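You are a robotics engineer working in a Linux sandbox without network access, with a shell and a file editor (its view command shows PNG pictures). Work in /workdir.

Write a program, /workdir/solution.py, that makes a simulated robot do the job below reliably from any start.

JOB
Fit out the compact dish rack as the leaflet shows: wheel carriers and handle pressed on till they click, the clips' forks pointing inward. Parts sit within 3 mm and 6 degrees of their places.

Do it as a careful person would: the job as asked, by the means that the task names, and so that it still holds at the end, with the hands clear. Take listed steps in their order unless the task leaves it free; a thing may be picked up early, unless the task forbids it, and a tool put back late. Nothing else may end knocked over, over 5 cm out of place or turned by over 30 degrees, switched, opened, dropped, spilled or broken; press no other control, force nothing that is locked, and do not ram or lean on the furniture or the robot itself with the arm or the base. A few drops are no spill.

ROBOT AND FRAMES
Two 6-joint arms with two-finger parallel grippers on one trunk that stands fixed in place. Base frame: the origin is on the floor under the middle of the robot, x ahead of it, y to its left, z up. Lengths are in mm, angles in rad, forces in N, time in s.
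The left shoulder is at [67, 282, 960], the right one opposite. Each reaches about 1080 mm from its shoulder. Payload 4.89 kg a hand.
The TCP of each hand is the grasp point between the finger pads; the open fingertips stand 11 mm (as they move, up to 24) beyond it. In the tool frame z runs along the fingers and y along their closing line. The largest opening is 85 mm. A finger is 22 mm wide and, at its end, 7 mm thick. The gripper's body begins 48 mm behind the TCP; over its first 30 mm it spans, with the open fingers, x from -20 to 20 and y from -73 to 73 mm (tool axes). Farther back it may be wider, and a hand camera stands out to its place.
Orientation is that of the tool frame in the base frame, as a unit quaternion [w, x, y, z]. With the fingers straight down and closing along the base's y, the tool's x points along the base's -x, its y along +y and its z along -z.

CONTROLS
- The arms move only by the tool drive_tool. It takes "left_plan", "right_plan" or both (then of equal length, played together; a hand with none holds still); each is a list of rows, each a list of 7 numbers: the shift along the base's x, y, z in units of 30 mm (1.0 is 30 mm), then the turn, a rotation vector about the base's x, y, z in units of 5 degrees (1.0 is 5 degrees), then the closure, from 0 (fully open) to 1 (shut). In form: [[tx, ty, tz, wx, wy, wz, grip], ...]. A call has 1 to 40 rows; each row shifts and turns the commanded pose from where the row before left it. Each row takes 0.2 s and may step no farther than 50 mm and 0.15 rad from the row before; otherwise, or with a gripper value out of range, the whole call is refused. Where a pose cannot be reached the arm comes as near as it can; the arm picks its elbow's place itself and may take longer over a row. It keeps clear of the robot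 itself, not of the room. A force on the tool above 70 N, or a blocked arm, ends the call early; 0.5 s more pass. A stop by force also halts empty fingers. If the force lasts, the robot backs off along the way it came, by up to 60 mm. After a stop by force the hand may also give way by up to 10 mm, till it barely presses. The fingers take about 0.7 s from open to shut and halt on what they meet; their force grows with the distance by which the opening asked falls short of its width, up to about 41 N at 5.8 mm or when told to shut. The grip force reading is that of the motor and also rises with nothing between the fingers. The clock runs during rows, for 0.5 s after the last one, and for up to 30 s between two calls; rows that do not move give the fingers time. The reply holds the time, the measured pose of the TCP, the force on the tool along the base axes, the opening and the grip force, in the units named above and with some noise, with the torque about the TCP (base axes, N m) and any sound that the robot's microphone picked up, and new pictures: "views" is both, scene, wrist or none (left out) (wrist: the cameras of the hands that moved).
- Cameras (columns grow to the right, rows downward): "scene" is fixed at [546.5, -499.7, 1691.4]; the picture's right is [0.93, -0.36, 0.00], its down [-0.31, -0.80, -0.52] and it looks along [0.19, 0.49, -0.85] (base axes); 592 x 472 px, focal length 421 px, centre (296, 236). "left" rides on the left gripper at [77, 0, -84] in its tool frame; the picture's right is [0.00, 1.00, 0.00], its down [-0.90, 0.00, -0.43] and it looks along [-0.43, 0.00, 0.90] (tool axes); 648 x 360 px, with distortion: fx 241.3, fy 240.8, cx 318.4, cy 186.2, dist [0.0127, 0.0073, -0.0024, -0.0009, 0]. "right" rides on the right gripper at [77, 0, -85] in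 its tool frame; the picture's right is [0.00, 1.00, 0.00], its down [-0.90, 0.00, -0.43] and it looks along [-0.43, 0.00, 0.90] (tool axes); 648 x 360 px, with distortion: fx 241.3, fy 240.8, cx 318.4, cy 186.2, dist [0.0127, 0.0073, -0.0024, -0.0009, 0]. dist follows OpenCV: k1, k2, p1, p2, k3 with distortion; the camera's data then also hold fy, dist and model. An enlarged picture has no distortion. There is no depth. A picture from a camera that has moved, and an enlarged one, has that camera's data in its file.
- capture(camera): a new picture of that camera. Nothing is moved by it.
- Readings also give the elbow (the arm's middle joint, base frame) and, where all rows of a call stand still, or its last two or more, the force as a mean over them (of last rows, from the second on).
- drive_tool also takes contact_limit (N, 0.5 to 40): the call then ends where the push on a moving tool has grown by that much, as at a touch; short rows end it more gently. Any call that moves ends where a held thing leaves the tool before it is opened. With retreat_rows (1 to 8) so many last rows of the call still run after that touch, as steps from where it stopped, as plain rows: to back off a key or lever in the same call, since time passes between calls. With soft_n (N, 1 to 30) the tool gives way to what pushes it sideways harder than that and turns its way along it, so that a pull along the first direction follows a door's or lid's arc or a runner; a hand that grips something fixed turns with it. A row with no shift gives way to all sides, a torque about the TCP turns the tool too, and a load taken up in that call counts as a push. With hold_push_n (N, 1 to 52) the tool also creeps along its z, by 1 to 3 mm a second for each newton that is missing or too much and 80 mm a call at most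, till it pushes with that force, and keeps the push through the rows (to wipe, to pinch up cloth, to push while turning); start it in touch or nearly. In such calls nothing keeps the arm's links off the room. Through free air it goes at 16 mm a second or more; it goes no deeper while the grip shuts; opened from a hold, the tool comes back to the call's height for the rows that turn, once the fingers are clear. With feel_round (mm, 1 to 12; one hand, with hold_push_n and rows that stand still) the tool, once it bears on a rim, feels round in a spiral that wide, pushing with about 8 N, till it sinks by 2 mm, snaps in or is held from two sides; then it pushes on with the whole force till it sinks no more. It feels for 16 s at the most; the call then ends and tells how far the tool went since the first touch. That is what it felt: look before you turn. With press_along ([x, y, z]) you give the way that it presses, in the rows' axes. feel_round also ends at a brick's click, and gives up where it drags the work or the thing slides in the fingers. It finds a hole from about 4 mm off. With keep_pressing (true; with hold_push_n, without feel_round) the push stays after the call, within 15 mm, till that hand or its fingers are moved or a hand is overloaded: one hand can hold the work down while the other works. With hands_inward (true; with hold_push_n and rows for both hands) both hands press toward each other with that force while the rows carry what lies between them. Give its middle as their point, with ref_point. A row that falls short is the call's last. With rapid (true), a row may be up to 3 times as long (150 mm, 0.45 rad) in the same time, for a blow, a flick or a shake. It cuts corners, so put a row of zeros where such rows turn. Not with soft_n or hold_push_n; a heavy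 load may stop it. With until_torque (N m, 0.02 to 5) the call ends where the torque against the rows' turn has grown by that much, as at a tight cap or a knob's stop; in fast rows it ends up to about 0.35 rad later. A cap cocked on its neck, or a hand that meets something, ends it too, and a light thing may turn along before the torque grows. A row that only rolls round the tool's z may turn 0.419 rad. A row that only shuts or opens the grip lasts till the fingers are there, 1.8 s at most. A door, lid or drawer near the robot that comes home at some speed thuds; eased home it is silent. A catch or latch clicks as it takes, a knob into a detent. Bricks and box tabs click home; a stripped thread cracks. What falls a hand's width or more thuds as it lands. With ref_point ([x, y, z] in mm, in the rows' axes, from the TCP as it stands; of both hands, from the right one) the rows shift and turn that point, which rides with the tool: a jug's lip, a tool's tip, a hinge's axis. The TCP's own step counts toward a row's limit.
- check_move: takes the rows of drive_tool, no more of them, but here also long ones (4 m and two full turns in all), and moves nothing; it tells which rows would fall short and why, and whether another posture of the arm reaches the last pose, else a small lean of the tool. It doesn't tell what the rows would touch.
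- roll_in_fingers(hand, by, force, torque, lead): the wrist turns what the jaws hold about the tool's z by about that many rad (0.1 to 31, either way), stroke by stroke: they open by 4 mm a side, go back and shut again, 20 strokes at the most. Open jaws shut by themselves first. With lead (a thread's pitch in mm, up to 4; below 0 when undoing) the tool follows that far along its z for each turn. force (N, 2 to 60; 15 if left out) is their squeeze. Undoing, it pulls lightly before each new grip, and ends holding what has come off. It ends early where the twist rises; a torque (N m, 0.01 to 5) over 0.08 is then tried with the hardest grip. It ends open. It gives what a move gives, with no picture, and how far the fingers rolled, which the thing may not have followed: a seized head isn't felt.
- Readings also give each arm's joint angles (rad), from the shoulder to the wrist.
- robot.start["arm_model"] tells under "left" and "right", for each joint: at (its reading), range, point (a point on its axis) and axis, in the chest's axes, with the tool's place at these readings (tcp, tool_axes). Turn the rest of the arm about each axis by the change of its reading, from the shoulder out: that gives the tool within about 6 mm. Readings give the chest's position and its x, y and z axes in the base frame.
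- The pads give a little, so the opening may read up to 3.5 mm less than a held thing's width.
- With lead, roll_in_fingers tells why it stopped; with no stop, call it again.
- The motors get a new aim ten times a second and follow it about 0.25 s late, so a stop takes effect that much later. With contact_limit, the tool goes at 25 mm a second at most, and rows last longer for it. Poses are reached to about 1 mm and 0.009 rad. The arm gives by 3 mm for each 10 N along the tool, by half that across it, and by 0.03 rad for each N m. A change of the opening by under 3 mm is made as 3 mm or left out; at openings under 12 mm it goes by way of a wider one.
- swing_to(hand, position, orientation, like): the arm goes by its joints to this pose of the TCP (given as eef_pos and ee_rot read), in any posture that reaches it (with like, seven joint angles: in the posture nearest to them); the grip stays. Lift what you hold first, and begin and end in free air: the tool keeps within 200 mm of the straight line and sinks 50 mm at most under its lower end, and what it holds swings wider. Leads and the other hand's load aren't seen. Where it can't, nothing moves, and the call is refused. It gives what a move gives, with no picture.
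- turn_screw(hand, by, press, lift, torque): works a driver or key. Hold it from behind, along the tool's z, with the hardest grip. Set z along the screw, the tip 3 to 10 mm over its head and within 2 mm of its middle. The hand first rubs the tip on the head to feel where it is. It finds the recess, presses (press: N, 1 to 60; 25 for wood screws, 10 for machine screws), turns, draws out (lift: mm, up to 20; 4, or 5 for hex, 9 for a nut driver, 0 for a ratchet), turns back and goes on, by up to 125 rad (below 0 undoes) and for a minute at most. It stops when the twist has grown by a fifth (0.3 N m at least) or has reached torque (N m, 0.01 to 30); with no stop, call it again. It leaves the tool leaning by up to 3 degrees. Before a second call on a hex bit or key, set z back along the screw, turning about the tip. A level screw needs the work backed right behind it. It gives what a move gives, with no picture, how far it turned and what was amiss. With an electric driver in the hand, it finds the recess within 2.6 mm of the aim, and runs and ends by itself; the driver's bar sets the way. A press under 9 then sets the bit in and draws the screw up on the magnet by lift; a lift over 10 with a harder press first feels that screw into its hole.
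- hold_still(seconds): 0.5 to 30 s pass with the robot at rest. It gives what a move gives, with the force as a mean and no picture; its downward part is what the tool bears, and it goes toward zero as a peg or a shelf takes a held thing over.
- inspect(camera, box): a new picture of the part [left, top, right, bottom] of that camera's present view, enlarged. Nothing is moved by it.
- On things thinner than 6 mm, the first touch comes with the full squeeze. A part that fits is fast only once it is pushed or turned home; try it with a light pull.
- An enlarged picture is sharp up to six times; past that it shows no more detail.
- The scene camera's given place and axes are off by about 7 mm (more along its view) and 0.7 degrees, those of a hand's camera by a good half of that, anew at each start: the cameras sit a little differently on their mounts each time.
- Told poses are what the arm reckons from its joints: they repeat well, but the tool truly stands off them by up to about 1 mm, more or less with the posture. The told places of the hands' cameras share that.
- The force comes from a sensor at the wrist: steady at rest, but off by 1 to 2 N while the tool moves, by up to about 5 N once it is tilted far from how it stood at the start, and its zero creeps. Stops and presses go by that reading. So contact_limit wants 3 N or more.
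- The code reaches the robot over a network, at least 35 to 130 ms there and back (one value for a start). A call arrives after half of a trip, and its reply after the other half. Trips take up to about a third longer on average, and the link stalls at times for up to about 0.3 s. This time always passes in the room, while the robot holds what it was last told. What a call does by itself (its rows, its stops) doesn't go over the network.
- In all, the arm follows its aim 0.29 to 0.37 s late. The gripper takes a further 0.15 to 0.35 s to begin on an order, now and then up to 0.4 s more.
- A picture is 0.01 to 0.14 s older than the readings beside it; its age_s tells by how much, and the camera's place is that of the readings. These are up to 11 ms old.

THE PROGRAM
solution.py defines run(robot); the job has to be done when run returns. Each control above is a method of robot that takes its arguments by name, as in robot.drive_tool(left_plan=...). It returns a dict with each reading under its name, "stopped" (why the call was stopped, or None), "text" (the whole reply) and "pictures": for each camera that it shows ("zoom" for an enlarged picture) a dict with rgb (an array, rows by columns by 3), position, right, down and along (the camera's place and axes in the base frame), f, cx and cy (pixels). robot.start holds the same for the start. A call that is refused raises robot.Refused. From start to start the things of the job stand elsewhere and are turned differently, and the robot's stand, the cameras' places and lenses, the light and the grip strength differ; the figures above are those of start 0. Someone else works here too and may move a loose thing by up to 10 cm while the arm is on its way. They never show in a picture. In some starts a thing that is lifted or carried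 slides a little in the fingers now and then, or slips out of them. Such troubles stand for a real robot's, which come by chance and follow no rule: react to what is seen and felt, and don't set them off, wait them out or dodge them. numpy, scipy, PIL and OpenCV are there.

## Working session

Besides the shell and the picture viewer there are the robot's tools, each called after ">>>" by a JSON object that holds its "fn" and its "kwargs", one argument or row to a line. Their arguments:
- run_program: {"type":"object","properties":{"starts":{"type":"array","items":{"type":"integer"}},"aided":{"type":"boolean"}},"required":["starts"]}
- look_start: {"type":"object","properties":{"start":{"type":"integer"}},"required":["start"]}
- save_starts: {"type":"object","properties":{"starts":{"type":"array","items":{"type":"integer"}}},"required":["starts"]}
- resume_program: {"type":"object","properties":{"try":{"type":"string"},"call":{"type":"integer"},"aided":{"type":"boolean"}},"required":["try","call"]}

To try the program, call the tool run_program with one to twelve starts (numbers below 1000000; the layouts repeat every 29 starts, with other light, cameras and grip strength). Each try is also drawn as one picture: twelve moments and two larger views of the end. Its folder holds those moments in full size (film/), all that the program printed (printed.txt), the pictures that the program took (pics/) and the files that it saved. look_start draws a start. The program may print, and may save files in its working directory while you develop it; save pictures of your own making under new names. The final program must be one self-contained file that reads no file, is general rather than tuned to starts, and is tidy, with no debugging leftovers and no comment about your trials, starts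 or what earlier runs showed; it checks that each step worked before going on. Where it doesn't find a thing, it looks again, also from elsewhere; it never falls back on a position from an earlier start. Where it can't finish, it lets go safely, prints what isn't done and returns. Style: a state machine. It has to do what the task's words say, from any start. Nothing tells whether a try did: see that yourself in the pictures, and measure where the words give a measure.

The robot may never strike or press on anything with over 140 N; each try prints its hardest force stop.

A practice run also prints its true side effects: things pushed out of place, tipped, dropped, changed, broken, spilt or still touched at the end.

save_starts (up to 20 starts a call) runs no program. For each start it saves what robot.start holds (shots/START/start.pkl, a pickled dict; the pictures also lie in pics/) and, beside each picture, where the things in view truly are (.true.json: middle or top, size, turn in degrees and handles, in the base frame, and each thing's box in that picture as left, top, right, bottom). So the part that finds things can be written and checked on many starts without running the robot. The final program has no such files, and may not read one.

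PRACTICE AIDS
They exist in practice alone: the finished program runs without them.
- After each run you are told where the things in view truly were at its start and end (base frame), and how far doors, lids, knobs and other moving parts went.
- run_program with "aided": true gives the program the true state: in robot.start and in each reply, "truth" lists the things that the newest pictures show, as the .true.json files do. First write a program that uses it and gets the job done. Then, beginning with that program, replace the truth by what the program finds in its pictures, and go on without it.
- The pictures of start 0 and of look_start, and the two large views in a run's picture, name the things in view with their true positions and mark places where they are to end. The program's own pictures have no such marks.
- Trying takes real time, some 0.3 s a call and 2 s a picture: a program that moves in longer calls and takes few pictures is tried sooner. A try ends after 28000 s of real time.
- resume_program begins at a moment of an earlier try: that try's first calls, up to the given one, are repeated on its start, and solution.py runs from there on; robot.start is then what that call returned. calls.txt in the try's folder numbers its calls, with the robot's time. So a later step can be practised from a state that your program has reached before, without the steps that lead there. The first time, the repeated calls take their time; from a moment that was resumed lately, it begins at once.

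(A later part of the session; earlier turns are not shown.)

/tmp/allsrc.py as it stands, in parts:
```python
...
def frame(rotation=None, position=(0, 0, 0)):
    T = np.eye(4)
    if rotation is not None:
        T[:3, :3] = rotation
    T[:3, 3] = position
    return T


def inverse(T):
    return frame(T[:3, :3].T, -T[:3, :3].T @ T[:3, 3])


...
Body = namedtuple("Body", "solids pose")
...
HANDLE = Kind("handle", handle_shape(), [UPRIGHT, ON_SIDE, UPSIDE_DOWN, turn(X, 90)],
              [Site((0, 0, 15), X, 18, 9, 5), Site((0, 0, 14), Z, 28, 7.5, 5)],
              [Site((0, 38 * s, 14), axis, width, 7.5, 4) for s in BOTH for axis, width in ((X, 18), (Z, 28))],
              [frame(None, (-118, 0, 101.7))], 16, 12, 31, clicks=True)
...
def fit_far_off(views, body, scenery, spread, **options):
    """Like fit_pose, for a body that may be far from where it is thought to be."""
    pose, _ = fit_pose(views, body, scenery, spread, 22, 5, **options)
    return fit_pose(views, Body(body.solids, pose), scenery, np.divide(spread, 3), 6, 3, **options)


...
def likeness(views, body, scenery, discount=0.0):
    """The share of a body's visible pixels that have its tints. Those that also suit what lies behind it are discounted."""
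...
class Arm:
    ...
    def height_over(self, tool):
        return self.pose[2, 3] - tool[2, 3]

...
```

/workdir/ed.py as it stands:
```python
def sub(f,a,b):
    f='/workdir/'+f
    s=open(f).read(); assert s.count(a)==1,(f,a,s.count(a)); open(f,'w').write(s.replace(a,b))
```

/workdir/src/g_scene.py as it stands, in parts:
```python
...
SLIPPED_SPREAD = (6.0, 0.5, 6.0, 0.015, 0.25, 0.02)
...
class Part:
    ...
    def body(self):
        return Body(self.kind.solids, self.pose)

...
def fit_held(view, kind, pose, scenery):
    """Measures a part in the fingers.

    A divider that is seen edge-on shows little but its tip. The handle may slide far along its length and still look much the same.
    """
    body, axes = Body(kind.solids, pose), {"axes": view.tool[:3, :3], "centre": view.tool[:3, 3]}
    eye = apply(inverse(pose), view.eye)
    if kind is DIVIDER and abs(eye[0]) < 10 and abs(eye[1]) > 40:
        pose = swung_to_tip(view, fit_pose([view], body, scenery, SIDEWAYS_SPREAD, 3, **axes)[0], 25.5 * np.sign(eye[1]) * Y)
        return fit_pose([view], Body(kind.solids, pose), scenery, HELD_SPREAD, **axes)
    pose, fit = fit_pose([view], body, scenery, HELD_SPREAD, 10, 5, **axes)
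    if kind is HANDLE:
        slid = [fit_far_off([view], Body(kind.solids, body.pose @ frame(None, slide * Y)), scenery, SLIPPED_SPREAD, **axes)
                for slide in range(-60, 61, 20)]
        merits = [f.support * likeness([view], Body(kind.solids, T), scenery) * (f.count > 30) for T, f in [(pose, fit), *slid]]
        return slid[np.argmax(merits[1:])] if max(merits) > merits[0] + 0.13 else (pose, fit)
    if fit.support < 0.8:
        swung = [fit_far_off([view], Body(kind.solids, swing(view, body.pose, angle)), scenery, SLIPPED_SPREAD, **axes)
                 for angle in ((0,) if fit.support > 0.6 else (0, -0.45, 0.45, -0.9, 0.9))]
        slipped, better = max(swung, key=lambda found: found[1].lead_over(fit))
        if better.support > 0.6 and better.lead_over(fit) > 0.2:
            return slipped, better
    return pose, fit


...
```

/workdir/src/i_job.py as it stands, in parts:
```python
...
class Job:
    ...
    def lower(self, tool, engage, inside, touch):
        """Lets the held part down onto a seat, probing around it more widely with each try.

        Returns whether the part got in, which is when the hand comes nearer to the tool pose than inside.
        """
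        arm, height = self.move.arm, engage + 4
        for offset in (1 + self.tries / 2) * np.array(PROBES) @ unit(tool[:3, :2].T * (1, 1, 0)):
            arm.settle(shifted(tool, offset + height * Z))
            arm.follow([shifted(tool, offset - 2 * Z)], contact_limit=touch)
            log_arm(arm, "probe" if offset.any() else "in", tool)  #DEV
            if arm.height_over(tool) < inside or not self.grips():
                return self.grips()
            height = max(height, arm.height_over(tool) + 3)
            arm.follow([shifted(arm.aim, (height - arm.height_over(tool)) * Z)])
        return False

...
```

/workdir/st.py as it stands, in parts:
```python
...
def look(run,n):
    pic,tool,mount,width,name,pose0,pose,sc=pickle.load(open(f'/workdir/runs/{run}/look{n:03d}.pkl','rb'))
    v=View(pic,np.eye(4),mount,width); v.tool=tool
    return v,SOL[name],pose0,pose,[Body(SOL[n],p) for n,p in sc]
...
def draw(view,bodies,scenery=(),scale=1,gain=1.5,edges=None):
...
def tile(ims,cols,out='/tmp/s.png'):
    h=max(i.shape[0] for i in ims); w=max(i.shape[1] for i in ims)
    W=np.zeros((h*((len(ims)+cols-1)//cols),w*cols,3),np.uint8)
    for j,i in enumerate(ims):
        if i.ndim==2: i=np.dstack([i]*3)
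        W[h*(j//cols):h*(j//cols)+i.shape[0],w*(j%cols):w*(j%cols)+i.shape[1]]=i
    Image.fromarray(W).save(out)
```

```bash
cd /workdir && python3 - <<'E'
from ed import sub
sub('src/g_scene.py','''    if kind is HANDLE:
        slid = [fit_far_off([view], Body(kind.solids, body.pose @ frame(None, slide * Y)), scenery, SLIPPED_SPREAD, **axes)
                for slide in range(-60, 61, 20)]
        merits = [f.support * likeness([view], Body(kind.solids, T), scenery) * (f.count > 30) for T, f in [(pose, fit), *slid]]
        return slid[np.argmax(merits[1:])] if max(merits) > merits[0] + 0.13 else (pose, fit)
''','''    if kind is HANDLE:
        def merit(found):
            return found[1].support * likeness([view], Body(kind.solids, found[0]), scenery) * (found[1].count > 30)

        if merit((pose, fit)) > 0.55:
            return pose, fit
        slid = max((fit_far_off([view], Body(kind.solids, body.pose @ frame(None, slide * Y)), scenery, SLIPPED_SPREAD, **axes)
                    for slide in range(-60, 61, 20)), key=merit)
        return slid if merit(slid) > merit((pose, fit)) + 0.13 else (pose, fit)
''')
sub('src/i_job.py','''            height = max(height, arm.height_over(tool) + 3)
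''','''            inside, height = min(inside, arm.height_over(tool) - 3), max(height, arm.height_over(tool) + 3)
''')
E
grep -v "odd \|  fitted\|aligned\|== " runs/025_start26/log.txt | awk '/MOVE basket/{f=1} /MOVE divider/{f=0} f' | cut -c1-170; grep "fitted basket" runs/025_start26/log.txt; cat stats.py | head -40
```

```text
[328] MOVE basket right r0(971,-392) > S0 w3 tilt 0/0 cost 1.7
[332]     look#47 basket shift [ 0.55 -1.07 -2.34] rot [-0.03  0.1  -0.02] support 0.96 n 565
[337]     down off [-0.98 -0.07  0.26] 0.4deg F [-0.6 -1.4  0. ] M [ 0.19 -0.11 -0.02] w 15.2  
[338]     shut off [-1.08  0.03  0.56] 0.4deg F [-0.9 -1.1  0.3] M [ 0.14 -0.12 -0.02] w 2.8  
[341]     look#48 basket shift [ 1.   -0.19 -0.15] rot [-0.14 -0.23  0.49] support 0.75 n 240
[342]     look#49 rack shift [-0.24 -0.07 -0.45] rot [ 0.    0.03 -0.08] support 0.58 n 1283
[346]     in off [ 0.03 -0.23 10.8 ] 0.4deg F [-0.3 -1.  -0.9] M [ 0.17 -0.1  -0.01] w 2.8 contact 
[351]     probe off [ 1.83 -0.13  6.7 ] 0.5deg F [-0.4 -0.7 -1.3] M [ 0.15 -0.11 -0.01] w 2.8 contact 
[356]     probe off [-1.67  0.67  4.2 ] 0.6deg F [-0.8 -1.1 -0.9] M [ 0.18 -0.14 -0.04] w 2.8 contact 
[357]     pressed off [-1.27  0.67  4.  ] 0.5deg F [-0.9 -1.5  3. ] M [ 0.17 -0.34 -0.04] w 2.8  
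[358]     pressed off [-0.37  0.37  4.  ] 0.4deg F [ 1.6 -1.   5.1] M [ 0.19 -0.09 -0.02] w 2.8  
[359]     pressed off [-0.37  0.47  3.8 ] 0.5deg F [-0.8 -2.2 11.9] M [ 0.12  0.07 -0.03] w 2.8  
[360]     eased off [-0.67 -0.23  4.  ] 0.6deg F [-0.7 -0.8 -1.4] M [ 0.13 -0.14 -0.04] w 2.8  
[364]     look#50 basket shift [-3.26 -0.9   6.22] rot [-0.82  2.1   0.36] support 0.76 n 434
[364] TROUBLE the basket doesn't seem to sit right
[388] stock {} divi.r0^(933,-240)0.83 divi.r0^(933,-280)0.80 divi.r0^(932,-319)0.80 bask.r0^(816,-116)0.77 clip.r0(648,-325)0.70 hand.r0(665,212)0.57 clip.r0(836,-322)0.5
[388] MOVE basket right r0(816,-116) > S0 w3 tilt 4/0 cost 0.3
[390]     look#51 basket shift [ 0.53  0.   -1.05] rot [ 0.21  0.19 -0.03] support 0.77 n 469
[393]     down off [0.35 0.08 0.17] 0.3deg F [-0.7 -1.  -0.4] M [ 0.12 -0.11 -0.04] w 15.2  
[394]     shut off [0.35 0.08 0.27] 0.3deg F [-0.8 -1.1  1.3] M [ 0.11  0.11 -0.01] w 2.8  
[398]     look#52 basket shift [-1.77 -0.52  0.69] rot [-0.05 -0.82  0.21] support 0.77 n 241
[399]     look#53 rack shift [ 0.8   0.93 -0.59] rot [ 0.   -0.07  0.17] support 0.63 n 1237
[401]     in off [-0.36 -0.2  12.67] 0.3deg F [-0.1 -1.3 -1.2] M [ 0.18 -0.01 -0.04] w 2.8 contact 
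[404]     probe off [-1.26  0.3  -0.73] 0.6deg F [-0.3 -1.5  0.8] M [ 0.17 -0.5  -0.01] w 2.8  
[408]     look#54 basket shift [ 0.66  0.11 -0.64] rot [ 0.03  0.24 -0.35] support 0.89 n 475
[388]   fitted basket 0 15.4 0.8 1549
[645]   fitted basket 0 1.3 0.75 1422
import re,sys,glob,collections,numpy as np
R=collections.defaultdict(list)
for f in sorted(sum([glob.glob(f'runs/{r}_start*/log.txt') for r in sys.argv[1].split(',')],[])):
    cur=None
    for l in open(f):
        m=re.search(r'MOVE (.*?) (left|right) .*> (\S+) w(\d+) tilt (\S+)',l)
        if m: mv=m.groups()
        if '== insert' in l: cur=[]; R[mv[0]].append((f.split('/')[1][9:],mv,cur))
        elif '==' in l: cur=None
        m=re.search(r'     (\w+) off \[(.*?)\]',l)
        if m and cur is not None and m.group(1)!='above': cur.append((m.group(1),np.array(m.group(2).split(),float),'snap' in l))
for k in R:
    if len(sys.argv)>2 and k[:4] not in sys.argv[2]: continue
    direct=[c for _,_,c in R[k] if c and not any(t in('felt','probe') for t,_,_ in c)]
    E=np.array([c[-1][1] for c in direct])
    print(k,len(R[k]),'direct',len(direct),'end mean',E.mean(0).round(1),'sd',E.std(0).round(1),'zmax',E[:,2].max())
    for s,mv,c in R[k]:
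        if c and (any(t in('felt','probe') for t,_,_ in c) or c[-1][1][2]>3): print('    ',s,mv[1][0],mv[2],'w'+mv[3],mv[4],' '.join('%s(%.1f %.1f %.1f)%s'%(t[0],*v,'*'*sn) for t,v,sn in c))
```

```bash
cd /workdir && python3 stats.py 023,024,025 | cut -c1-230
```

```text
wheel carrier 72 direct 72 end mean [ 0.2 -0.3  0.7] sd [0.4 0.4 0.5] zmax 1.95
tine row 92 direct 87 end mean [ 0.1  0.3 -0.2] sd [0.3 0.4 0.7] zmax 5.0
     33 l S0 w12 0/0 i(0.3 0.7 7.2) p(-0.7 0.5 -0.2)
     38 l S0 w12 0/0 i(0.1 -0.1 8.4) p(-0.1 0.5 8.0) p(1.8 0.5 8.1) p(-0.2 1.4 -0.3)
     23 l S1 w12 0/0 i(0.2 0.1 7.3) p(-2.1 -0.2 5.8) p(-2.4 0.6 4.9) p(-2.0 -0.1 4.6) p(-2.0 0.1 4.5) e(-2.1 0.5 5.0)
     25 l S1 w12 0/0 i(0.6 0.4 7.4) p(-0.7 0.2 8.2) p(1.0 0.2 14.8) p(0.3 0.9 6.9) p(0.4 -0.4 6.9) p(-2.0 0.7 16.9) p(3.0 -0.2 18.2)
     25 l S1 w12 0/0 i(0.3 0.8 6.3) p(-2.2 0.5 17.7) p(3.1 -0.1 17.1) p(0.7 2.1 6.1) p(0.1 -1.0 15.8) p(-5.2 -0.3 17.9) p(6.0 0.1 18.0)
     25 l S1 w12 0/0 i(0.4 0.6 5.0) p(0.4 0.6 4.9) p(0.5 0.5 4.9) e(0.6 0.5 5.0)
basket 19 direct 17 end mean [ 0.1 -0.  -0.3] sd [0.3 0.4 0.4] zmax 0.43
     26 r S0 w3 0/0 i(0.0 -0.2 10.8) p(1.8 -0.1 6.7) p(-1.7 0.7 4.2) p(-1.3 0.7 4.0) p(-0.4 0.4 4.0) p(-0.4 0.5 3.8) e(-0.7 -0.2 4.0)
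     26 r S0 w3 4/0 i(-0.4 -0.2 12.7) p(-1.3 0.3 -0.7)
divider 56 direct 52 end mean [0.2 0.  0.9] sd [0.4 0.6 0.9] zmax 3.38
     38 r S1 w6 15/15 i(0.6 -0.1 76.7) p(0.0 1.8 76.4) p(-0.8 -1.7 76.4) p(1.8 0.0 76.6) p(-1.5 -1.0 76.8) p(-0.3 3.2 76.2) p(-0.3 -3.8 76.5)
     38 r S1 w6 15/15 i(0.9 -0.3 76.4) p(0.2 2.5 76.1) p(-0.2 -3.3 76.4) p(2.4 0.0 76.4) p(-2.1 0.7 76.5) p(0.3 5.3 75.6) p(-0.5 -5.1 76.5)
     38 r S1 w6 15/15 i(-0.8 0.4 76.1) p(0.4 3.6 75.7) p(0.1 -3.4 76.0) p(2.5 0.1 76.2) p(-2.3 0.6 75.9) p(-0.2 6.9 53.7) p(-0.3 6.8 52.0) p(-0.1 6.9 49.3) p(-0.4 7.0 46.6) p(-0.3 7.3 44.1) p(-0.3 7.8 41.5) p(-1.0 6.9 38.8) p(-0.4
     31 r S2 w6 1/0 i(0.6 -0.2 77.0) p(0.3 1.8 6.2) p(0.5 1.8 6.2) p(0.7 1.6 6.1) e(0.8 1.6 6.2)
     27 r S2 w6 14/15 i(0.4 -1.1 3.7) p(0.5 -1.3 3.6) p(0.6 -1.8 3.4) e(0.6 -1.8 3.4)
clip 38 direct 29 end mean [0.1 0.  0.3] sd [0.2 0.4 0.9] zmax 2.54
     33 r S0 w20 30/30 i(-0.2 0.1 14.0) p(-1.5 0.2 0.5) e(-1.5 0.2 0.5)
     20 l S1 w20 30/30 i(0.8 0.5 12.0) p(-0.3 0.5 11.3) p(1.3 0.5 13.8) p(0.1 1.1 -0.6)
     21 r S0 w20 30/30 i(-0.7 0.2 14.2) p(-1.0 0.1 0.3) e(-1.0 0.1 0.3)
     22 r S0 w20 30/30 i(0.1 0.6 11.6) p(-0.8 -0.0 -0.4)
     23 r S1 w20 30/30 i(0.3 -0.2 13.8) p(-1.3 0.3 0.3)
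     26 l S0 w20 30/30 i(-0.3 -0.0 14.9) p(-1.1 0.5 13.6) p(1.7 -0.7 16.5) p(-0.8 0.8 13.0) p(-0.4 0.1 14.4) p(-3.2 -0.1 14.7) p(3.8 -0.4 16.7)
     26 l S0 w20 30/30 i(-0.4 0.4 13.3) p(-2.4 -0.3 13.6) p(2.8 -0.1 15.8) p(-0.6 1.3 11.9) p(-0.3 -2.4 15.6) p(-5.2 -0.3 15.2) p(5.1 0.4 15.6)
     26 l S1 w20 30/30 i(-0.3 0.4 12.8) p(-1.5 0.8 -0.4)
     36 r S0 w20 30/30 i(-0.6 0.0 17.1) p(-2.7 0.5 13.9) p(1.5 0.3 17.0) p(-0.2 1.0 17.3) p(-0.3 -1.4 17.0) p(-3.3 0.4 1.4) p(-3.4 0.4 1.3) e(-3.3 0.4 1.4)
handle 19 direct 16 end mean [ 0.1 -0.1 -2. ] sd [0.5 0.6 4.2] zmax 2.43
     28 l S0 w18 0/0 i(-0.9 -0.5 11.7) p(-0.5 0.6 1.3) p(-0.6 0.6 0.7) p(-0.6 0.6 0.6) p(-0.6 0.3 -0.6)* e(-0.6 0.3 -0.6)
     36 l S0 w18 60/30 i(0.3 -0.1 11.8) p(0.2 1.0 12.2) p(0.2 0.1 13.3) p(0.7 -0.0 13.2) p(0.4 0.9 1.4) p(0.5 0.9 1.2) p(0.6 0.9 0.9) p(0.6 0.9 -0.4)* e(0.7 0.8 -0.4)
     40 l S0 w18 0/0 i(-0.4 0.5 10.6) p(-0.1 1.9 10.2) p(0.0 -1.0 10.1) p(1.0 -0.2 10.0) p(-1.3 0.2 10.5) p(0.3 3.3 9.7) p(0.3 3.4 9.7) p(0.3 3.5 9.6) p(0.3 3.5 9.5) p(0.4 3.9 9.0) p(0.8 4.2 8.0) p(0.9 4.8 4.8) p(0.8 4.6 2.4) p(0.
```

```bash
cd /workdir && for s in 23 25; do grep -v "odd \|  fitted\|aligned\|== " runs/025_start$s/log.txt | awk '/MOVE/{f=0} /MOVE tine.*S1/{f=1} f' | grep -v "probe\|pressed" | cut -c1-170; done;  grep -v "odd \|  fitted\|aligned\|== " runs/023_start38/log.txt | awk '/MOVE/{f=0} /MOVE divi.*S1/{f=1} f' | grep -v "probe\|pressed" | cut -c1-170;  grep -v "odd \|  fitted\|aligned\|== " runs/025_start26/log.txt | awk '/MOVE/{f=0} /MOVE clip.*S0/{f=1} f' | grep -v "probe\|pressed" | cut -c1-170
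```

```text
[357] MOVE tine row left r0(737,270) > S1 w12 tilt 0/0 cost 0.3
[359]     look#38 tine row shift [ 0.42  1.71 -0.31] rot [0.01 0.01 0.03] support 0.91 n 189
[364]     down off [ 0.01  0.25 -0.69] 0.5deg F [-0.7  0.   1.1] M [ 0.01 -0.07  0.01] w 22.3  
[365]     shut off [ 0.11  0.35 -0.59] 0.5deg F [-1.1  0.1  1.4] M [ 0.15 -0.07  0.01] w 12.0  
[368]     look#39 tine row shift [ 1.11  0.51 -1.6 ] rot [ 0.42 -1.57  0.03] support 0.91 n 131
[369]     look#40 rack shift [ 0.19  0.96 -0.58] rot [0.06 0.03 0.06] support 0.76 n 2082
[372]     in off [0.2  0.05 7.34] 0.2deg F [-0.1  0.5  0.4] M [-0.06 -0.02  0.01] w 12.0 contact 
[381]     eased off [-2.1   0.45  5.04] 0.5deg F [ 0.2 -0.3  1.8] M [ 0.06 -0.11 -0.01] w 12.0  
[385]     look#41 tine row shift [-1.54  1.08 -1.15] rot [0.16 0.14 0.  ] support 0.94 n 181
[307] MOVE tine row left r0(689,365) > S1 w12 tilt 0/0 cost 0.3
[309]     look#34 tine row shift [ 2.66  0.31 -0.28] rot [ 0.02  0.06 -0.16] support 0.93 n 193
[314]     down off [ 0.67 -0.72 -0.22] 0.3deg F [ 0.4  0.2 -0.6] M [-0.05  0.06  0.01] w 21.6  
[315]     shut off [ 0.67 -0.72 -0.12] 0.5deg F [ 0.2  0.3 -0.7] M [-0.07  0.02  0.01] w 12.0  
[318]     look#35 tine row shift [-0.25  0.49 -0.5 ] rot [ 0.18 -0.27 -0.27] support 0.82 n 137
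[319]     look#36 rack shift [ 1.13  0.2  -0.59] rot [-0.27  0.09 -0.12] support 0.78 n 2172
[323]     in off [0.56 0.42 7.42] 0.3deg F [1.1 0.2 0.7] M [ 0.07 -0.02  0.04] w 12.0 contact 
[351]     look#37 tine row shift [ 0.04  0.76 -0.75] rot [ 0.24 -0.58 -0.02] support 0.89 n 137
[352]     look#38 rack shift [-0.06  0.11 -0.37] rot [-0.24  0.12 -0.15] support 0.79 n 2163
[355]     in off [0.35 0.76 6.31] 0.4deg F [ 1.7 -0.2 -0.4] M [ 0.04  0.12 -0.01] w 12.0 contact 
[386]     look#39 tine row shift [ 0.09 -0.1  -1.03] rot [-0.09 -0.29  0.07] support 0.90 n 133
[387]     look#40 rack shift [-0.1  -0.28 -0.45] rot [-0.22  0.12 -0.13] support 0.76 n 2183
[389]     in off [0.38 0.55 5.  ] 0.6deg F [ 2.  -0.1 -0.3] M [-0.06  0.15  0.03] w 12.0 contact 
[392]     eased off [0.58 0.45 5.  ] 0.6deg F [ 0.9 -0.2 -0.3] M [0.02 0.12 0.  ] w 12.0  
[396]     look#41 tine row shift [ 0.23 -0.07 -1.18] rot [ 0.01 -0.06 -0.05] support 0.93 n 180
[353] MOVE divider right r0(949,-385) > S1 w6 tilt 15/15 cost 1.3
[355]     look#54 divider shift [ 0.37 -0.13  0.08] rot [-0.51  0.12 -0.53] support 0.96 n 46
[360]     down off [ 0.13 -0.71  0.37] 0.4deg F [ 0.4 -0.1  0.4] M [0.   0.05 0.  ] w 17.6  
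[361]     shut off [ 0.13 -0.71  0.27] 0.4deg F [0.6 0.1 0.2] M [-0.04  0.06 -0.02] w 5.9  
[364]     look#55 divider shift [-0.2  -0.71 -0.05] rot [-0.7  0.1  0.2] support 0.98 n 51
[365]     look#56 basket shift [ 2.06 -2.5  -0.58] rot [-0.13 -0.02 -0.05] support 0.81 n 587
[369]     in off [ 0.62 -0.08 76.69] 0.3deg F [-0.2 -0.4  0.6] M [ 0.02  0.01 -0.04] w 5.9 contact 
[397]     look#57 divider shift [-0.12 -3.38  0.77] rot [-3.    0.47 -0.07] support 0.95 n 52
[398]     look#58 basket shift [ 2.02 -2.89 -0.67] rot [-0.15 -0.01 -0.03] support 0.82 n 585
[402]     in off [ 0.88 -0.28 76.39] 0.3deg F [ 0.2  0.2 -0.1] M [-0.01  0.03 -0.04] w 5.9 contact 
[432]     look#59 divider shift [ 0.26 -4.03 -0.01] rot [-3.88  0.07 -0.12] support 0.90 n 47
[433]     look#60 basket shift [ 2.07 -2.65 -0.45] rot [-0.12 -0.01 -0.02] support 0.81 n 580
[437]     in off [-0.78  0.38 76.11] 0.4deg F [ 1.  -0.3  1.2] M [ 0.01  0.07 -0.04] w 5.9 contact 
[476]     pushed off [ 0.29 -0.36  0.12] 0.0deg F [ 0.1 -0.2  0.6] M [ 0.06  0.   -0.01] w 0.0  
[479]     look#61 divider shift [ 0.46  0.67 -0.33] rot [-0.14  0.03 -0.26] support 1.00 n 46
[470] MOVE clip left r0(648,-325) > S0 w20 tilt 30/30 cost 5.1
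[474]     look#67 clip shift [ 1.87  2.01 -0.49] rot [ 0.01 -0.   -0.26] support 0.85 n 101
[479]     down off [-0.23  0.74  0.73] 0.3deg F [-0.7  0.   2.3] M [ 0.21 -0.07  0.03] w 30.4  
[480]     table off [-0.43  0.74 -2.97] 0.3deg F [-0.5 -0.7  2.9] M [ 0.24 -0.04  0.01] w 30.4 contact 
[482]     shut off [-0.43  0.84 -2.17] 0.3deg F [-0.8  0.2  1.6] M [ 0.1  -0.08  0.03] w 20.0  
[485]     look#68 clip shift [ 0.86 -0.05 -1.68] rot [-0.06  1.44  0.03] support 0.86 n 63
[486]     look#69 rack shift [ 1.83  1.77 -1.61] rot [-0.03  0.14  0.11] support 0.80 n 1001
[489]     in off [-0.31 -0.04 14.86] 0.3deg F [-3.6  1.9  2.1] M [-0.06  0.04 -0.14] w 20.0 contact 
[520]     look#70 clip shift [ 0.87 -0.08 -0.81] rot [-0.05  0.44  0.07] support 0.79 n 64
[521]     look#71 rack shift [ 0.72  1.69 -1.78] rot [-0.02  0.15  0.02] support 0.83 n 1000
[524]     in off [-0.44  0.38 13.33] 0.3deg F [-0.4  0.9  1.3] M [-0.11  0.   -0.17] w 20.0 contact 
[551]     look#72 clip shift [0.58 0.03 0.24] rot [ 0.02 -0.33  0.01] support 0.80 n 65
[552]     look#73 rack shift [ 0.85  1.56 -1.6 ] rot [-0.05  0.12  0.03] support 0.82 n 998
[554]     in off [ 0.24  0.07 -0.41] 0.3deg F [-0.6  1.8  2.3] M [-0.15 -0.03 -0.16] w 20.0 contact 
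[558]     look#74 clip shift [0.3  0.08 0.15] rot [ 0.02 -0.15 -0.11] support 0.92 n 82
```

```bash
cd /workdir && sed -i 's/min(inside, arm.height_over(tool) - 3)/min(inside, arm.height_over(tool) - 1.5)/' src/i_job.py && grep -v "odd \|  fitted\|aligned\|== " runs/024_start31/log.txt | awk '/MOVE/{f=0} /MOVE divi.*S2/{f=1} f' | cut -c1-150; cat > t59.py <<'E'
from st import *
ims=[]
for a in sys.argv[1:]:
    run,n=a.split(':'); v,sol,p0,p,sc=look(run,int(n))
    ims+=[draw(v,[Body(sol,p)],sc,1,edges=True)]
    print(a,(inverse(v.tool)@p)[:3,3], v.rgb.shape)
tile(ims,2)
E
OMP_NUM_THREADS=1 python3 t59.py 025_start25:35 025_start25:37 025_start25:39 025_start23:39 023_start38:55 023_start38:57
```

```text
[301] MOVE divider right r0(869,-226) > S2 w6 tilt 1/0 cost 0.4
[303]     look#42 divider shift [-0.07 -0.11 -0.01] rot [ 0.59 -0.01 -0.11] support 1.00 n 47
[308]     down off [-0.13  0.33  0.08] 0.2deg F [ 0.6 -0.2  0.5] M [0.02 0.05 0.01] w 17.5  
[309]     shut off [-0.03  0.33  0.08] 0.2deg F [0.3 0.  0.5] M [0.02 0.01 0.01] w 6.0  
[312]     look#43 divider shift [-0.18 -0.58 -0.03] rot [-0.55 -0.12  0.21] support 0.83 n 44
[313]     look#44 basket shift [-0.77 -1.84  0.  ] rot [-0.04 -0.03 -0.28] support 0.71 n 594
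[317]     in off [ 0.59 -0.25 77.  ] 0.4deg F [ 0.6 -0.1  1. ] M [-0.05 -0.01  0.  ] w 6.0 contact 
[322]     probe off [0.29 1.75 6.2 ] 0.2deg F [0.7 0.3 1.8] M [ 0.13 -0.04 -0.02] w 6.0 contact 
[323]     pressed off [0.49 1.75 6.2 ] 0.2deg F [ 0.  -0.6  4.9] M [ 0.13 -0.01 -0.01] w 6.0  
[324]     pressed off [0.69 1.65 6.1 ] 0.3deg F [-0.6 -1.5 10.8] M [0.2  0.1  0.01] w 6.0  
[325]     eased off [0.79 1.55 6.2 ] 0.3deg F [ 0.1 -0.4  0.9] M [ 0.07 -0.02 -0.01] w 6.0  
[329]     look#45 divider shift [-0.08 -0.82  0.86] rot [ 0.18  0.07 -0.01] support 1.00 n 51
025_start25:35 [ 0.12 -0.04 64.6 ] (359, 648, 3)
025_start25:37 [-0.04  0.23 65.26] (359, 648, 3)
025_start25:39 [-0.06  0.32 66.07] (359, 648, 3)
025_start23:39 [-1.92 -0.03 64.21] (359, 648, 3)
023_start38:55 [20.76 -0.56 97.79] (359, 648, 3)
023_start38:57 [15.45 -1.16 97.91] (359, 648, 3)
```

View /tmp/s.png

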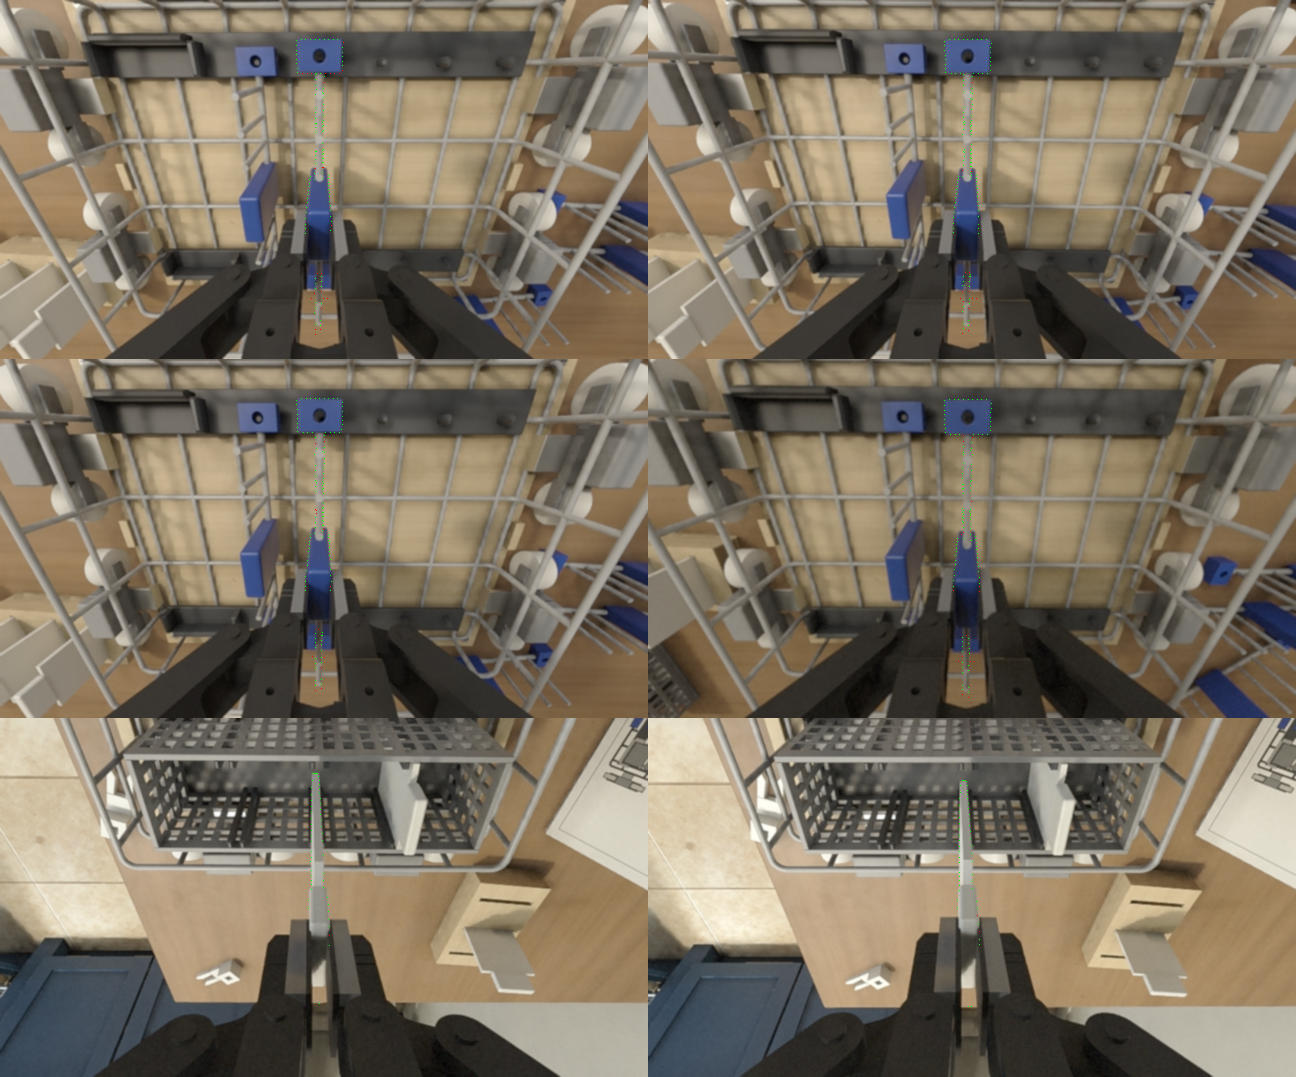

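```bash
cd /workdir && cat src/a_geometry.py src/e_find.py; cat lint.py
```

```text
"""Fits out the compact dish rack in the leaflet's order.

Each hand camera is calibrated on the rack and on its own fingers. Parts are found by
their colours, then measured by fitting models of their outlines to the pictures. A part
that one grasp can't take to its place is set down on the table and taken anew.
Lengths are in mm, forces in N; poses are 4 x 4 matrices.
"""
import copy
import functools
import itertools
from collections import namedtuple

import cv2
import numpy as np
from scipy import ndimage
from scipy.spatial import ConvexHull
from scipy.spatial.transform import Rotation

# ---------------------------------------------------------------- geometry

X, Y, Z = np.eye(3)


def turn(axis, degrees):
    return Rotation.from_rotvec(np.radians(degrees) * np.asarray(axis, float)).as_matrix()


def frame(rotation=None, position=(0, 0, 0)):
    T = np.eye(4)
    if rotation is not None:
        T[:3, :3] = rotation
    T[:3, 3] = position
    return T


def inverse(T):
    return frame(T[:3, :3].T, -T[:3, :3].T @ T[:3, 3])


def apply(T, points):
    return np.asarray(points, float) @ T[:3, :3].T + T[:3, 3]


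def apply_each(poses, points):
    return points @ np.swapaxes(poses[:, :3, :3], 1, 2) + poses[:, None, :3, 3]


def shifted(T, shift):
    moved = np.array(T, float)
    moved[..., :3, 3] += shift
    return moved


def twist(six, centre=np.zeros(3)):
    """A shift (mm) and a turn (rad) about centre, as one transform."""
    R = Rotation.from_rotvec(six[3:]).as_matrix()
    return frame(R, six[:3] + centre - R @ centre)


def rotation_between(A, B):
    return Rotation.from_matrix(B[:3, :3] @ A[:3, :3].T).as_rotvec()


def gap(A, B):
    """How far two poses lie apart, in mm and in degrees."""
    return np.linalg.norm(A[:3, 3] - B[:3, 3]), np.degrees(np.linalg.norm(rotation_between(A, B)))


def unit(v):
    return v / np.maximum(np.linalg.norm(v, axis=-1, keepdims=True), 1e-9)


def ramp(value, zero, one):
    return np.clip((value - zero) / (one - zero), 0.0, 1.0)


def spread_out(points, count):
    """So many of the points, as far from each other as may be."""
    chosen, distance = [0], np.full(len(points), np.inf)
    for _ in range(min(count, len(points)) - 1):
        distance = np.minimum(distance, np.linalg.norm(points - points[chosen[-1]], axis=1))
        chosen.append(distance.argmax())
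    return points[chosen]


class Solid:
    """A convex piece: the hull of its corners, grown by a radius. Only traced ones give edges."""

    def __init__(self, corners, tint, radius=0.0, traced=True):
        self.corners, self.tint = np.asarray(corners, float), tint
        self.radius, self.traced = radius, traced
        points = self.corners
        if len(points) == 2:
            along = unit(points[1] - points[0])
            side = unit(np.cross(along, (0.3, 0.5, 0.81)))
            ring = [turn(along, a) @ side * 0.01 for a in range(0, 360, 45)]
            points = (points[:, None] + ring).reshape(-1, 3)
        planes = ConvexHull(points).equations
        planes = planes[np.unique(planes.round(4) + 0.0, axis=0, return_index=True)[1]]
        self.planes = planes - (0, 0, 0, radius)


Body = namedtuple("Body", "solids pose")


def about(half, middle=0.0):
    return middle - half, middle + half


def box(x, y, z, tint, radius=0.0, traced=True):
    spans = [(min(s) + radius, max(s) - radius) for s in (x, y, z)]
    return Solid(list(itertools.product(*spans)), tint, radius, traced)


def rod(start, end, radius, tint):
    return Solid([start, end], tint, radius)


def corners_of(solids):
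    return np.concatenate([s.corners + sign * s.radius * axis
                           for s in solids for sign in (-1, 1) for axis in (X, Y, Z)])


def middle_of(body):
    corners = apply(body.pose, corners_of(body.solids))
    return (corners.min(axis=0) + corners.max(axis=0)) / 2


def depth_inside(solids, points):
    """How deep points lie in the solids; negative outside."""
    return np.max([-(points @ s.planes[:, :3].T + s.planes[:, 3]).max(axis=-1) for s in solids], axis=0)


def first_hit(body, origins, ways):
    """Distance along each ray to the first solid of body, and that solid's index."""
    local = inverse(body.pose)
    origins, ways = np.atleast_2d(apply(local, origins)), np.atleast_2d(ways) @ local[:3, :3].T
    count = len(origins + ways)
    nearest, which = np.full(count, np.inf), np.full(count, -1)
    for index, solid in enumerate(body.solids if count else ()):
        slope = solid.planes[:, :3] @ ways.T
        slope[np.abs(slope) < 1e-9] = 1e-9
        reach = -(solid.planes[:, :3] @ origins.T + solid.planes[:, 3:]) / slope
        enter = np.where(slope < 0, reach, 0).max(axis=0)
        hit = (enter < np.where(slope > 0, reach, np.inf).min(axis=0)) & (enter < nearest)
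        nearest[hit], which[hit] = enter[hit], index
    return nearest, which


# ---------------------------------------------------------------- finding things on the table

CELL, CORNER, CELLS = 2.0, (440.0, -800.0), (420, 800)
PLACES = CELL * np.moveaxis(np.indices(CELLS), 0, -1) + CORNER


def cells_of(points):
    return tuple(np.clip((points[..., k] - CORNER[k]) / CELL + 0.5, 0, CELLS[k] - 1).astype(np.intp) for k in (0, 1))


def disc(radius):
    reach = int(round(radius / CELL))
    return cv2.getStructuringElement(cv2.MORPH_ELLIPSE, (2 * reach + 1,) * 2)


def depth_within(mask):
    return cv2.distanceTransform(mask.astype(np.uint8), cv2.DIST_L2, 3).clip(0, 500) * CELL


def opened(mask, radius):
    return depth_within(depth_within(mask) <= radius) <= radius


def closed(mask, radius):
    return ~opened(~mask, radius)


def steepest_rise(profile):
    return int(ndimage.correlate1d(profile, [-1] * 6 + [1] * 6, mode="nearest").argmax())


class Survey:
    """What a set of views shows on level planes above the table.

    top marks what lies within the table's near and right edges.
    """

    def __init__(self, views, table):
        self.views, self.table, self.layers = views, table, {}
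        self.masks = [view.masks for view in views]
        bare = self.shows("table", 0).astype(float)
        right = steepest_rise(bare.mean(axis=0))
        near = steepest_rise(bare[:, right:].mean(axis=1))
        self.top = np.zeros(CELLS, np.uint8)
        self.top[near:, right:] = 1

    def laid_out(self, images, height):
        for view, image in zip(self.views, images):
            plane = np.column_stack([CELL * Y, CELL * X, np.r_[CORNER, self.table + height] - view.eye])
            lens = np.column_stack([view.focal * X, view.focal * Y, np.r_[view.centre, 1]])
            yield cv2.warpPerspective(image / np.float32(255), lens @ view.pose[:3, :3].T @ plane, CELLS[::-1],
                                      flags=cv2.INTER_LINEAR | cv2.WARP_INVERSE_MAP)

    def shows(self, tint, height):
        """The share of the views that show this tint at each place of the plane."""
        key = tint, int(round(height / 3))
        if key not in self.layers:
            total = sum(self.laid_out([m[tint] for m in self.masks], 3 * key[1]))
            share = total if tint == "seen" else total / np.maximum(self.shows("seen", height), 0.5)
            self.layers[key] = share.astype(np.float16)
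        return self.layers[key]

    def open_at(self, height, onto="timber"):
        """Whether some view looks through each place of the plane onto bare wood."""
        key = "open", onto, int(round(height / 3))
        if key not in self.layers:
            best = functools.reduce(np.maximum, self.laid_out([m[onto] for m in self.masks], 3 * key[2]))
            self.layers[key] = best.astype(np.float16)
        return self.layers[key]

    def candidates(self, solids, rest, count, period=360, clearest=None):
        """The likeliest poses of a shape that lies in this rest pose and looks the same after a period's turn."""
        yaws = np.arange(0, period, 3 if solids is RACK else 6)
        groups, ring, anchor = template(solids, rest, clearest)
        start = (self.shows(*anchor[:2]) > 0.45) & (cv2.erode(self.top, disc(2)) > 0)
        start[1::2], start[:, 1::2] = False, False
        places = PLACES[start]
        merits = np.zeros((len(yaws), len(places)))
        floor, trust = np.where(self.top, self.open_at(0), 0.7), np.where(self.top, 1.0, 0.35)
        for row, yaw in zip(merits, yaws):
            R = turn(Z, yaw)[:2, :2]
            alive, merit = np.arange(len(places)), np.ones(len(places))
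            for tint, points in groups:
                under = [cells_of(places[alive] + R @ p[:2]) for p in points]
                merit *= np.mean([self.shows(tint, p[2])[c] * trust[c] for p, c in zip(points, under)], axis=0) ** (1 / len(groups))
                alive, merit = alive[merit > 0.45], merit[merit > 0.45]
            around = [cells_of(places[alive] + R @ p[:2]) for p in ring]
            row[alive] = merit * np.mean([np.maximum(floor[c], self.open_at(p[2])[c]) for p, c in zip(ring, around)], axis=0)
        found = []
        while len(found) < count and merits.size and merits.max() > 0.3:
            k, n = np.unravel_index(merits.argmax(), merits.shape)
            found.append((merits[k, n], frame(turn(Z, yaws[k]), np.r_[places[n], self.table]) @ shifted(rest, np.r_[-anchor[2], 0])))
            alike = np.abs((yaws - yaws[k] + period / 2) % period - period / 2) < 50
            merits[np.ix_(alike, np.linalg.norm(places - places[n], axis=1) < 25)] = 0
        return found

    def tumbled(self, kind, bodies, floor, ground, allowed, count):
        """The poses, turned any way, in which a part's contour best runs round something that these bodies don't explain.

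        Its middle is within the allowed places, and it has to lie above the floor and to touch the ground.
        """
        random, middle, size = np.random.default_rng(0), kind.points.mean(axis=0), np.linalg.norm(np.ptp(kind.points, axis=0)) / 2
        others = [Body([s for s in b.solids if s.tint != "wood"], b.pose) for b in bodies]
        tints = {s.tint for s in kind.solids} - {"hole", "slot", "steel", "wire"}
        own = [np.sqrt(np.max([m[tint] for tint in tints], axis=0) * np.float32(255)) for m in self.masks]
        votes = [o * (1 - np.float32(0.5) * v.silhouette(others, 1.0)) - np.float32(0.3) * m["timber"] for o, v, m in zip(own, self.views, self.masks)]
        core = [np.insert(PLACES[allowed & (sum(self.laid_out(votes, h)) > 0.5 * np.maximum(self.shows("seen", h), 1.5))], 2, h, axis=1)
                for h in range(3, 150, 6)]
        core = np.concatenate(core) + self.table * Z
        ways, points, normals = contours(kind)

        def merits(poses, blur):
            placed, centres = apply_each(poses, kind.points[:24]), apply_each(poses, [middle])[:, 0]
            pairs = np.concatenate([points - 0.6 * blur * normals, points + blur * normals], axis=1)
            total, seen = np.zeros((2, len(poses)))
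            for view, vote in zip(self.views, votes):
                rows = np.flatnonzero(view.holds(view.project(centres)[0]))
                if len(rows):
                    sights = np.einsum("nij,ni->nj", poses[rows, :3, :3], centres[rows] - view.eye)
                    pixels = view.project(apply_each(poses[rows], pairs[np.abs(sights @ ways.T).argmax(axis=1)]))[0]
                    values = cv2.remap(cv2.GaussianBlur(vote / 255, (0, 0), blur / 2), pixels.astype(np.float32), None, cv2.INTER_LINEAR)
                    inside, outside = np.split(values, 2, axis=1)
                    total[rows] += (inside - outside).mean(axis=1)
                    seen[rows] += 1
            cells, height = cells_of(placed), placed[..., 2] - self.table
            afloat, sunk = ramp((height - ground[cells]).min(axis=1), 6, 40), ramp((floor[cells] - height).max(axis=1), 3, 30)
            return (total / np.maximum(seen, 2) - afloat - sunk) * allowed[cells_of(centres)], placed[:, :8]

        if not len(core):
            return []
        poses = np.tile(np.eye(4), (30000, 1, 1))
        poses[:, :3, :3] = Rotation.from_quat(random.normal(size=(len(poses), 4))).as_matrix()
        anchors = poses[:, :3, :3] @ random.choice(kind.points, len(poses))[:, :, None]
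        poses[:, :3, 3] = random.choice(core, len(poses)) - anchors[..., 0]
        for scatter, kept in ((9, 600), (7, 400), (5, 250), (4, 150), (3, 80), (2, 40), (1.2, 20), (0, count)):
            merit, marks = merits(poses, 2 + scatter / 3)
            left, best = np.argsort(-merit)[:5000], []
            while len(left) and len(best) < kept:
                best.append(left[0])
                left = left[np.abs(marks[left] - marks[left[0]]).max(axis=(1, 2)) > 12]
            if not scatter:
                return [poses[k] for k in best if merit[k] > 0.1]
            poses = poses[np.resize(best, 14000)]
            steps = scatter * random.normal(size=(len(poses), 6)) * (np.arange(len(poses)) >= len(best))[:, None]
            centres = apply_each(poses, [middle])[:, 0] + 0.7 * steps[:, :3]
            poses[:, :3, :3] = Rotation.from_rotvec(steps[:, 3:] / size).as_matrix() @ poses[:, :3, :3]
            poses[:, :3, 3] = centres - poses[:, :3, :3] @ middle

    def strangers(self, bodies):
        """The likely and the greatest possible heights of things other than the table and these bodies.

        A wide pale thing is the leaflet, which leans back; others hide more than they fill.
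        """
        odd = [(m["seen"] - m["timber"]) * ~v.silhouette(bodies, 5.0) for v, m in zip(self.views, self.masks)]
        standing = (sum(self.laid_out(odd, 0)) > 0.5) | (self.shows("seen", 0) < 0.5)
        standing &= (self.open_at(0, "table") < 0.7) & (cv2.erode(self.top, disc(8)) > 0)
        standing, heights = opened(standing, 6), np.zeros(CELLS, np.float32)
        for height in range(15, 301, 15):
            heights[closed(standing, 10)] = height
            standing &= self.open_at(height, "table") < 0.7
        leaflet = depth_within(~opened(closed((heights > 0) & (self.shows("pale", 0) > 0.5), 20), 45)) < 25
        slope = 12 + 1.9 * CELL * np.cumsum(leaflet & (heights > 0), axis=0, dtype=np.float32)
        possible = np.where(leaflet, np.minimum(heights, slope), heights)
        return np.where(leaflet, possible, np.minimum(heights, 90 + 2 * depth_within(heights > 0))), possible


def template(solids, rest, clearest):
    """Points on a resting shape's upper faces by tint, points just around it, and the anchor they start from."""
    corners = apply(rest, corners_of(solids))
    low, high = corners.min(axis=0) - 10, corners.max(axis=0) + 10
    pitch = max(1.0, (high - low).max() / 150)
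    grid = np.stack(np.meshgrid(*[np.arange(low[k], high[k], pitch) for k in (0, 1)], [500.0], indexing="ij"), axis=-1)[:, :, 0]
    distance, which = first_hit(Body(solids, rest), grid.reshape(-1, 3), -Z)
    grid[..., 2] -= np.minimum(distance, 500).reshape(grid.shape[:2])
    tints = np.array([s.tint for s in solids] + ["table"])[which].reshape(grid.shape[:2])
    depths = {tint: ndimage.distance_transform_edt(tints == tint) * pitch for tint in sorted(set(tints.ravel()) - {"table", "wire", "hole", "slot"})}
    main = clearest or max(depths, key=lambda tint: depths[tint].max() - 99 * (tint == "steel"))
    anchor = grid.reshape(-1, 3)[depths[main].argmax()]
    offset = np.r_[anchor[:2], 0]
    groups = [(tint, spread_out(grid[depth >= min(3.0, depth.max())] - offset, 14)) for tint, depth in depths.items()]
    away, (rows, columns) = ndimage.distance_transform_edt(tints == "table", return_indices=True)
    grid[..., 2] = grid[rows, columns, 2]
    return groups, spread_out(grid[np.abs(away * pitch - 6) <= pitch] - offset, 28), (main, anchor[2], anchor[:2])


@functools.lru_cache(maxsize=None)
def contours(kind):
    """Lines of sight, and for each of them points on a part's contour with their outward normals."""
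    ways = spread_out(unit(np.random.default_rng(0).normal(size=(4000, 3))), 400)
    ways, middle, found = ways[ways[:, 2] > 0], kind.points.mean(axis=0), []
    steps = np.linspace(-1.1, 1.1, 90) * np.linalg.norm(kind.corners - middle, axis=1).max()
    for way in ways:
        axes = np.array([unit(np.cross(way, X)), unit(np.cross(way, np.cross(way, X)))])
        grid = middle - 300 * way + np.stack(np.meshgrid(steps, steps, indexing="ij"), axis=-1) @ axes
        distance = first_hit(Body(kind.solids, np.eye(4)), grid.reshape(-1, 3), way)[0].reshape(grid.shape[:2])
        covered = np.isfinite(distance)
        rim = covered & ~ndimage.binary_erosion(covered)
        outward = -unit(np.stack(np.gradient(ndimage.gaussian_filter(1.0 * covered, 1)), axis=-1)[rim]) @ axes
        points = grid[rim] + distance[rim][:, None] * way + 0.4 * (steps[1] - steps[0]) * outward
        found.append(np.resize(spread_out(np.hstack([points, outward]), 28), (28, 6)))
    return ways, *np.split(np.array(found), 2, axis=2)
import dis,builtins,types,sys,re
src=open('solution.py').read(); g={}; code=compile(src,'solution.py','exec'); exec(code,g)
used=set(); attrs=set()
def walk(c):
    for i in dis.get_instructions(c):
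        if i.opname in('LOAD_GLOBAL','LOAD_NAME'):
            used.add(i.argval)
            if i.opname=='LOAD_GLOBAL' and i.argval not in g and not hasattr(builtins,i.argval): print('undefined',i.argval,c.co_name)
    for k in c.co_consts:
        if isinstance(k,types.CodeType): walk(k)
walk(code)
print('unused',[n for n in g if n not in used and not n.startswith('__')])
print('unused methods',[m for m in re.findall(r'    def (\w+)',src) if len(re.findall(r'\b'+m+r'\b',src))<2])
print('self attrs never set',sorted({a for a in re.findall(r'(?:self|arm|scene|kind|part)\.(\w+)',src) if not re.search(r'def '+a+r'\b|self\.'+a+r'\b[\w., ]* = |[" ]'+a+r'[" ]',src)}))
print('long lines',sum(len(l)>130 for l in src.split('\n')))
```

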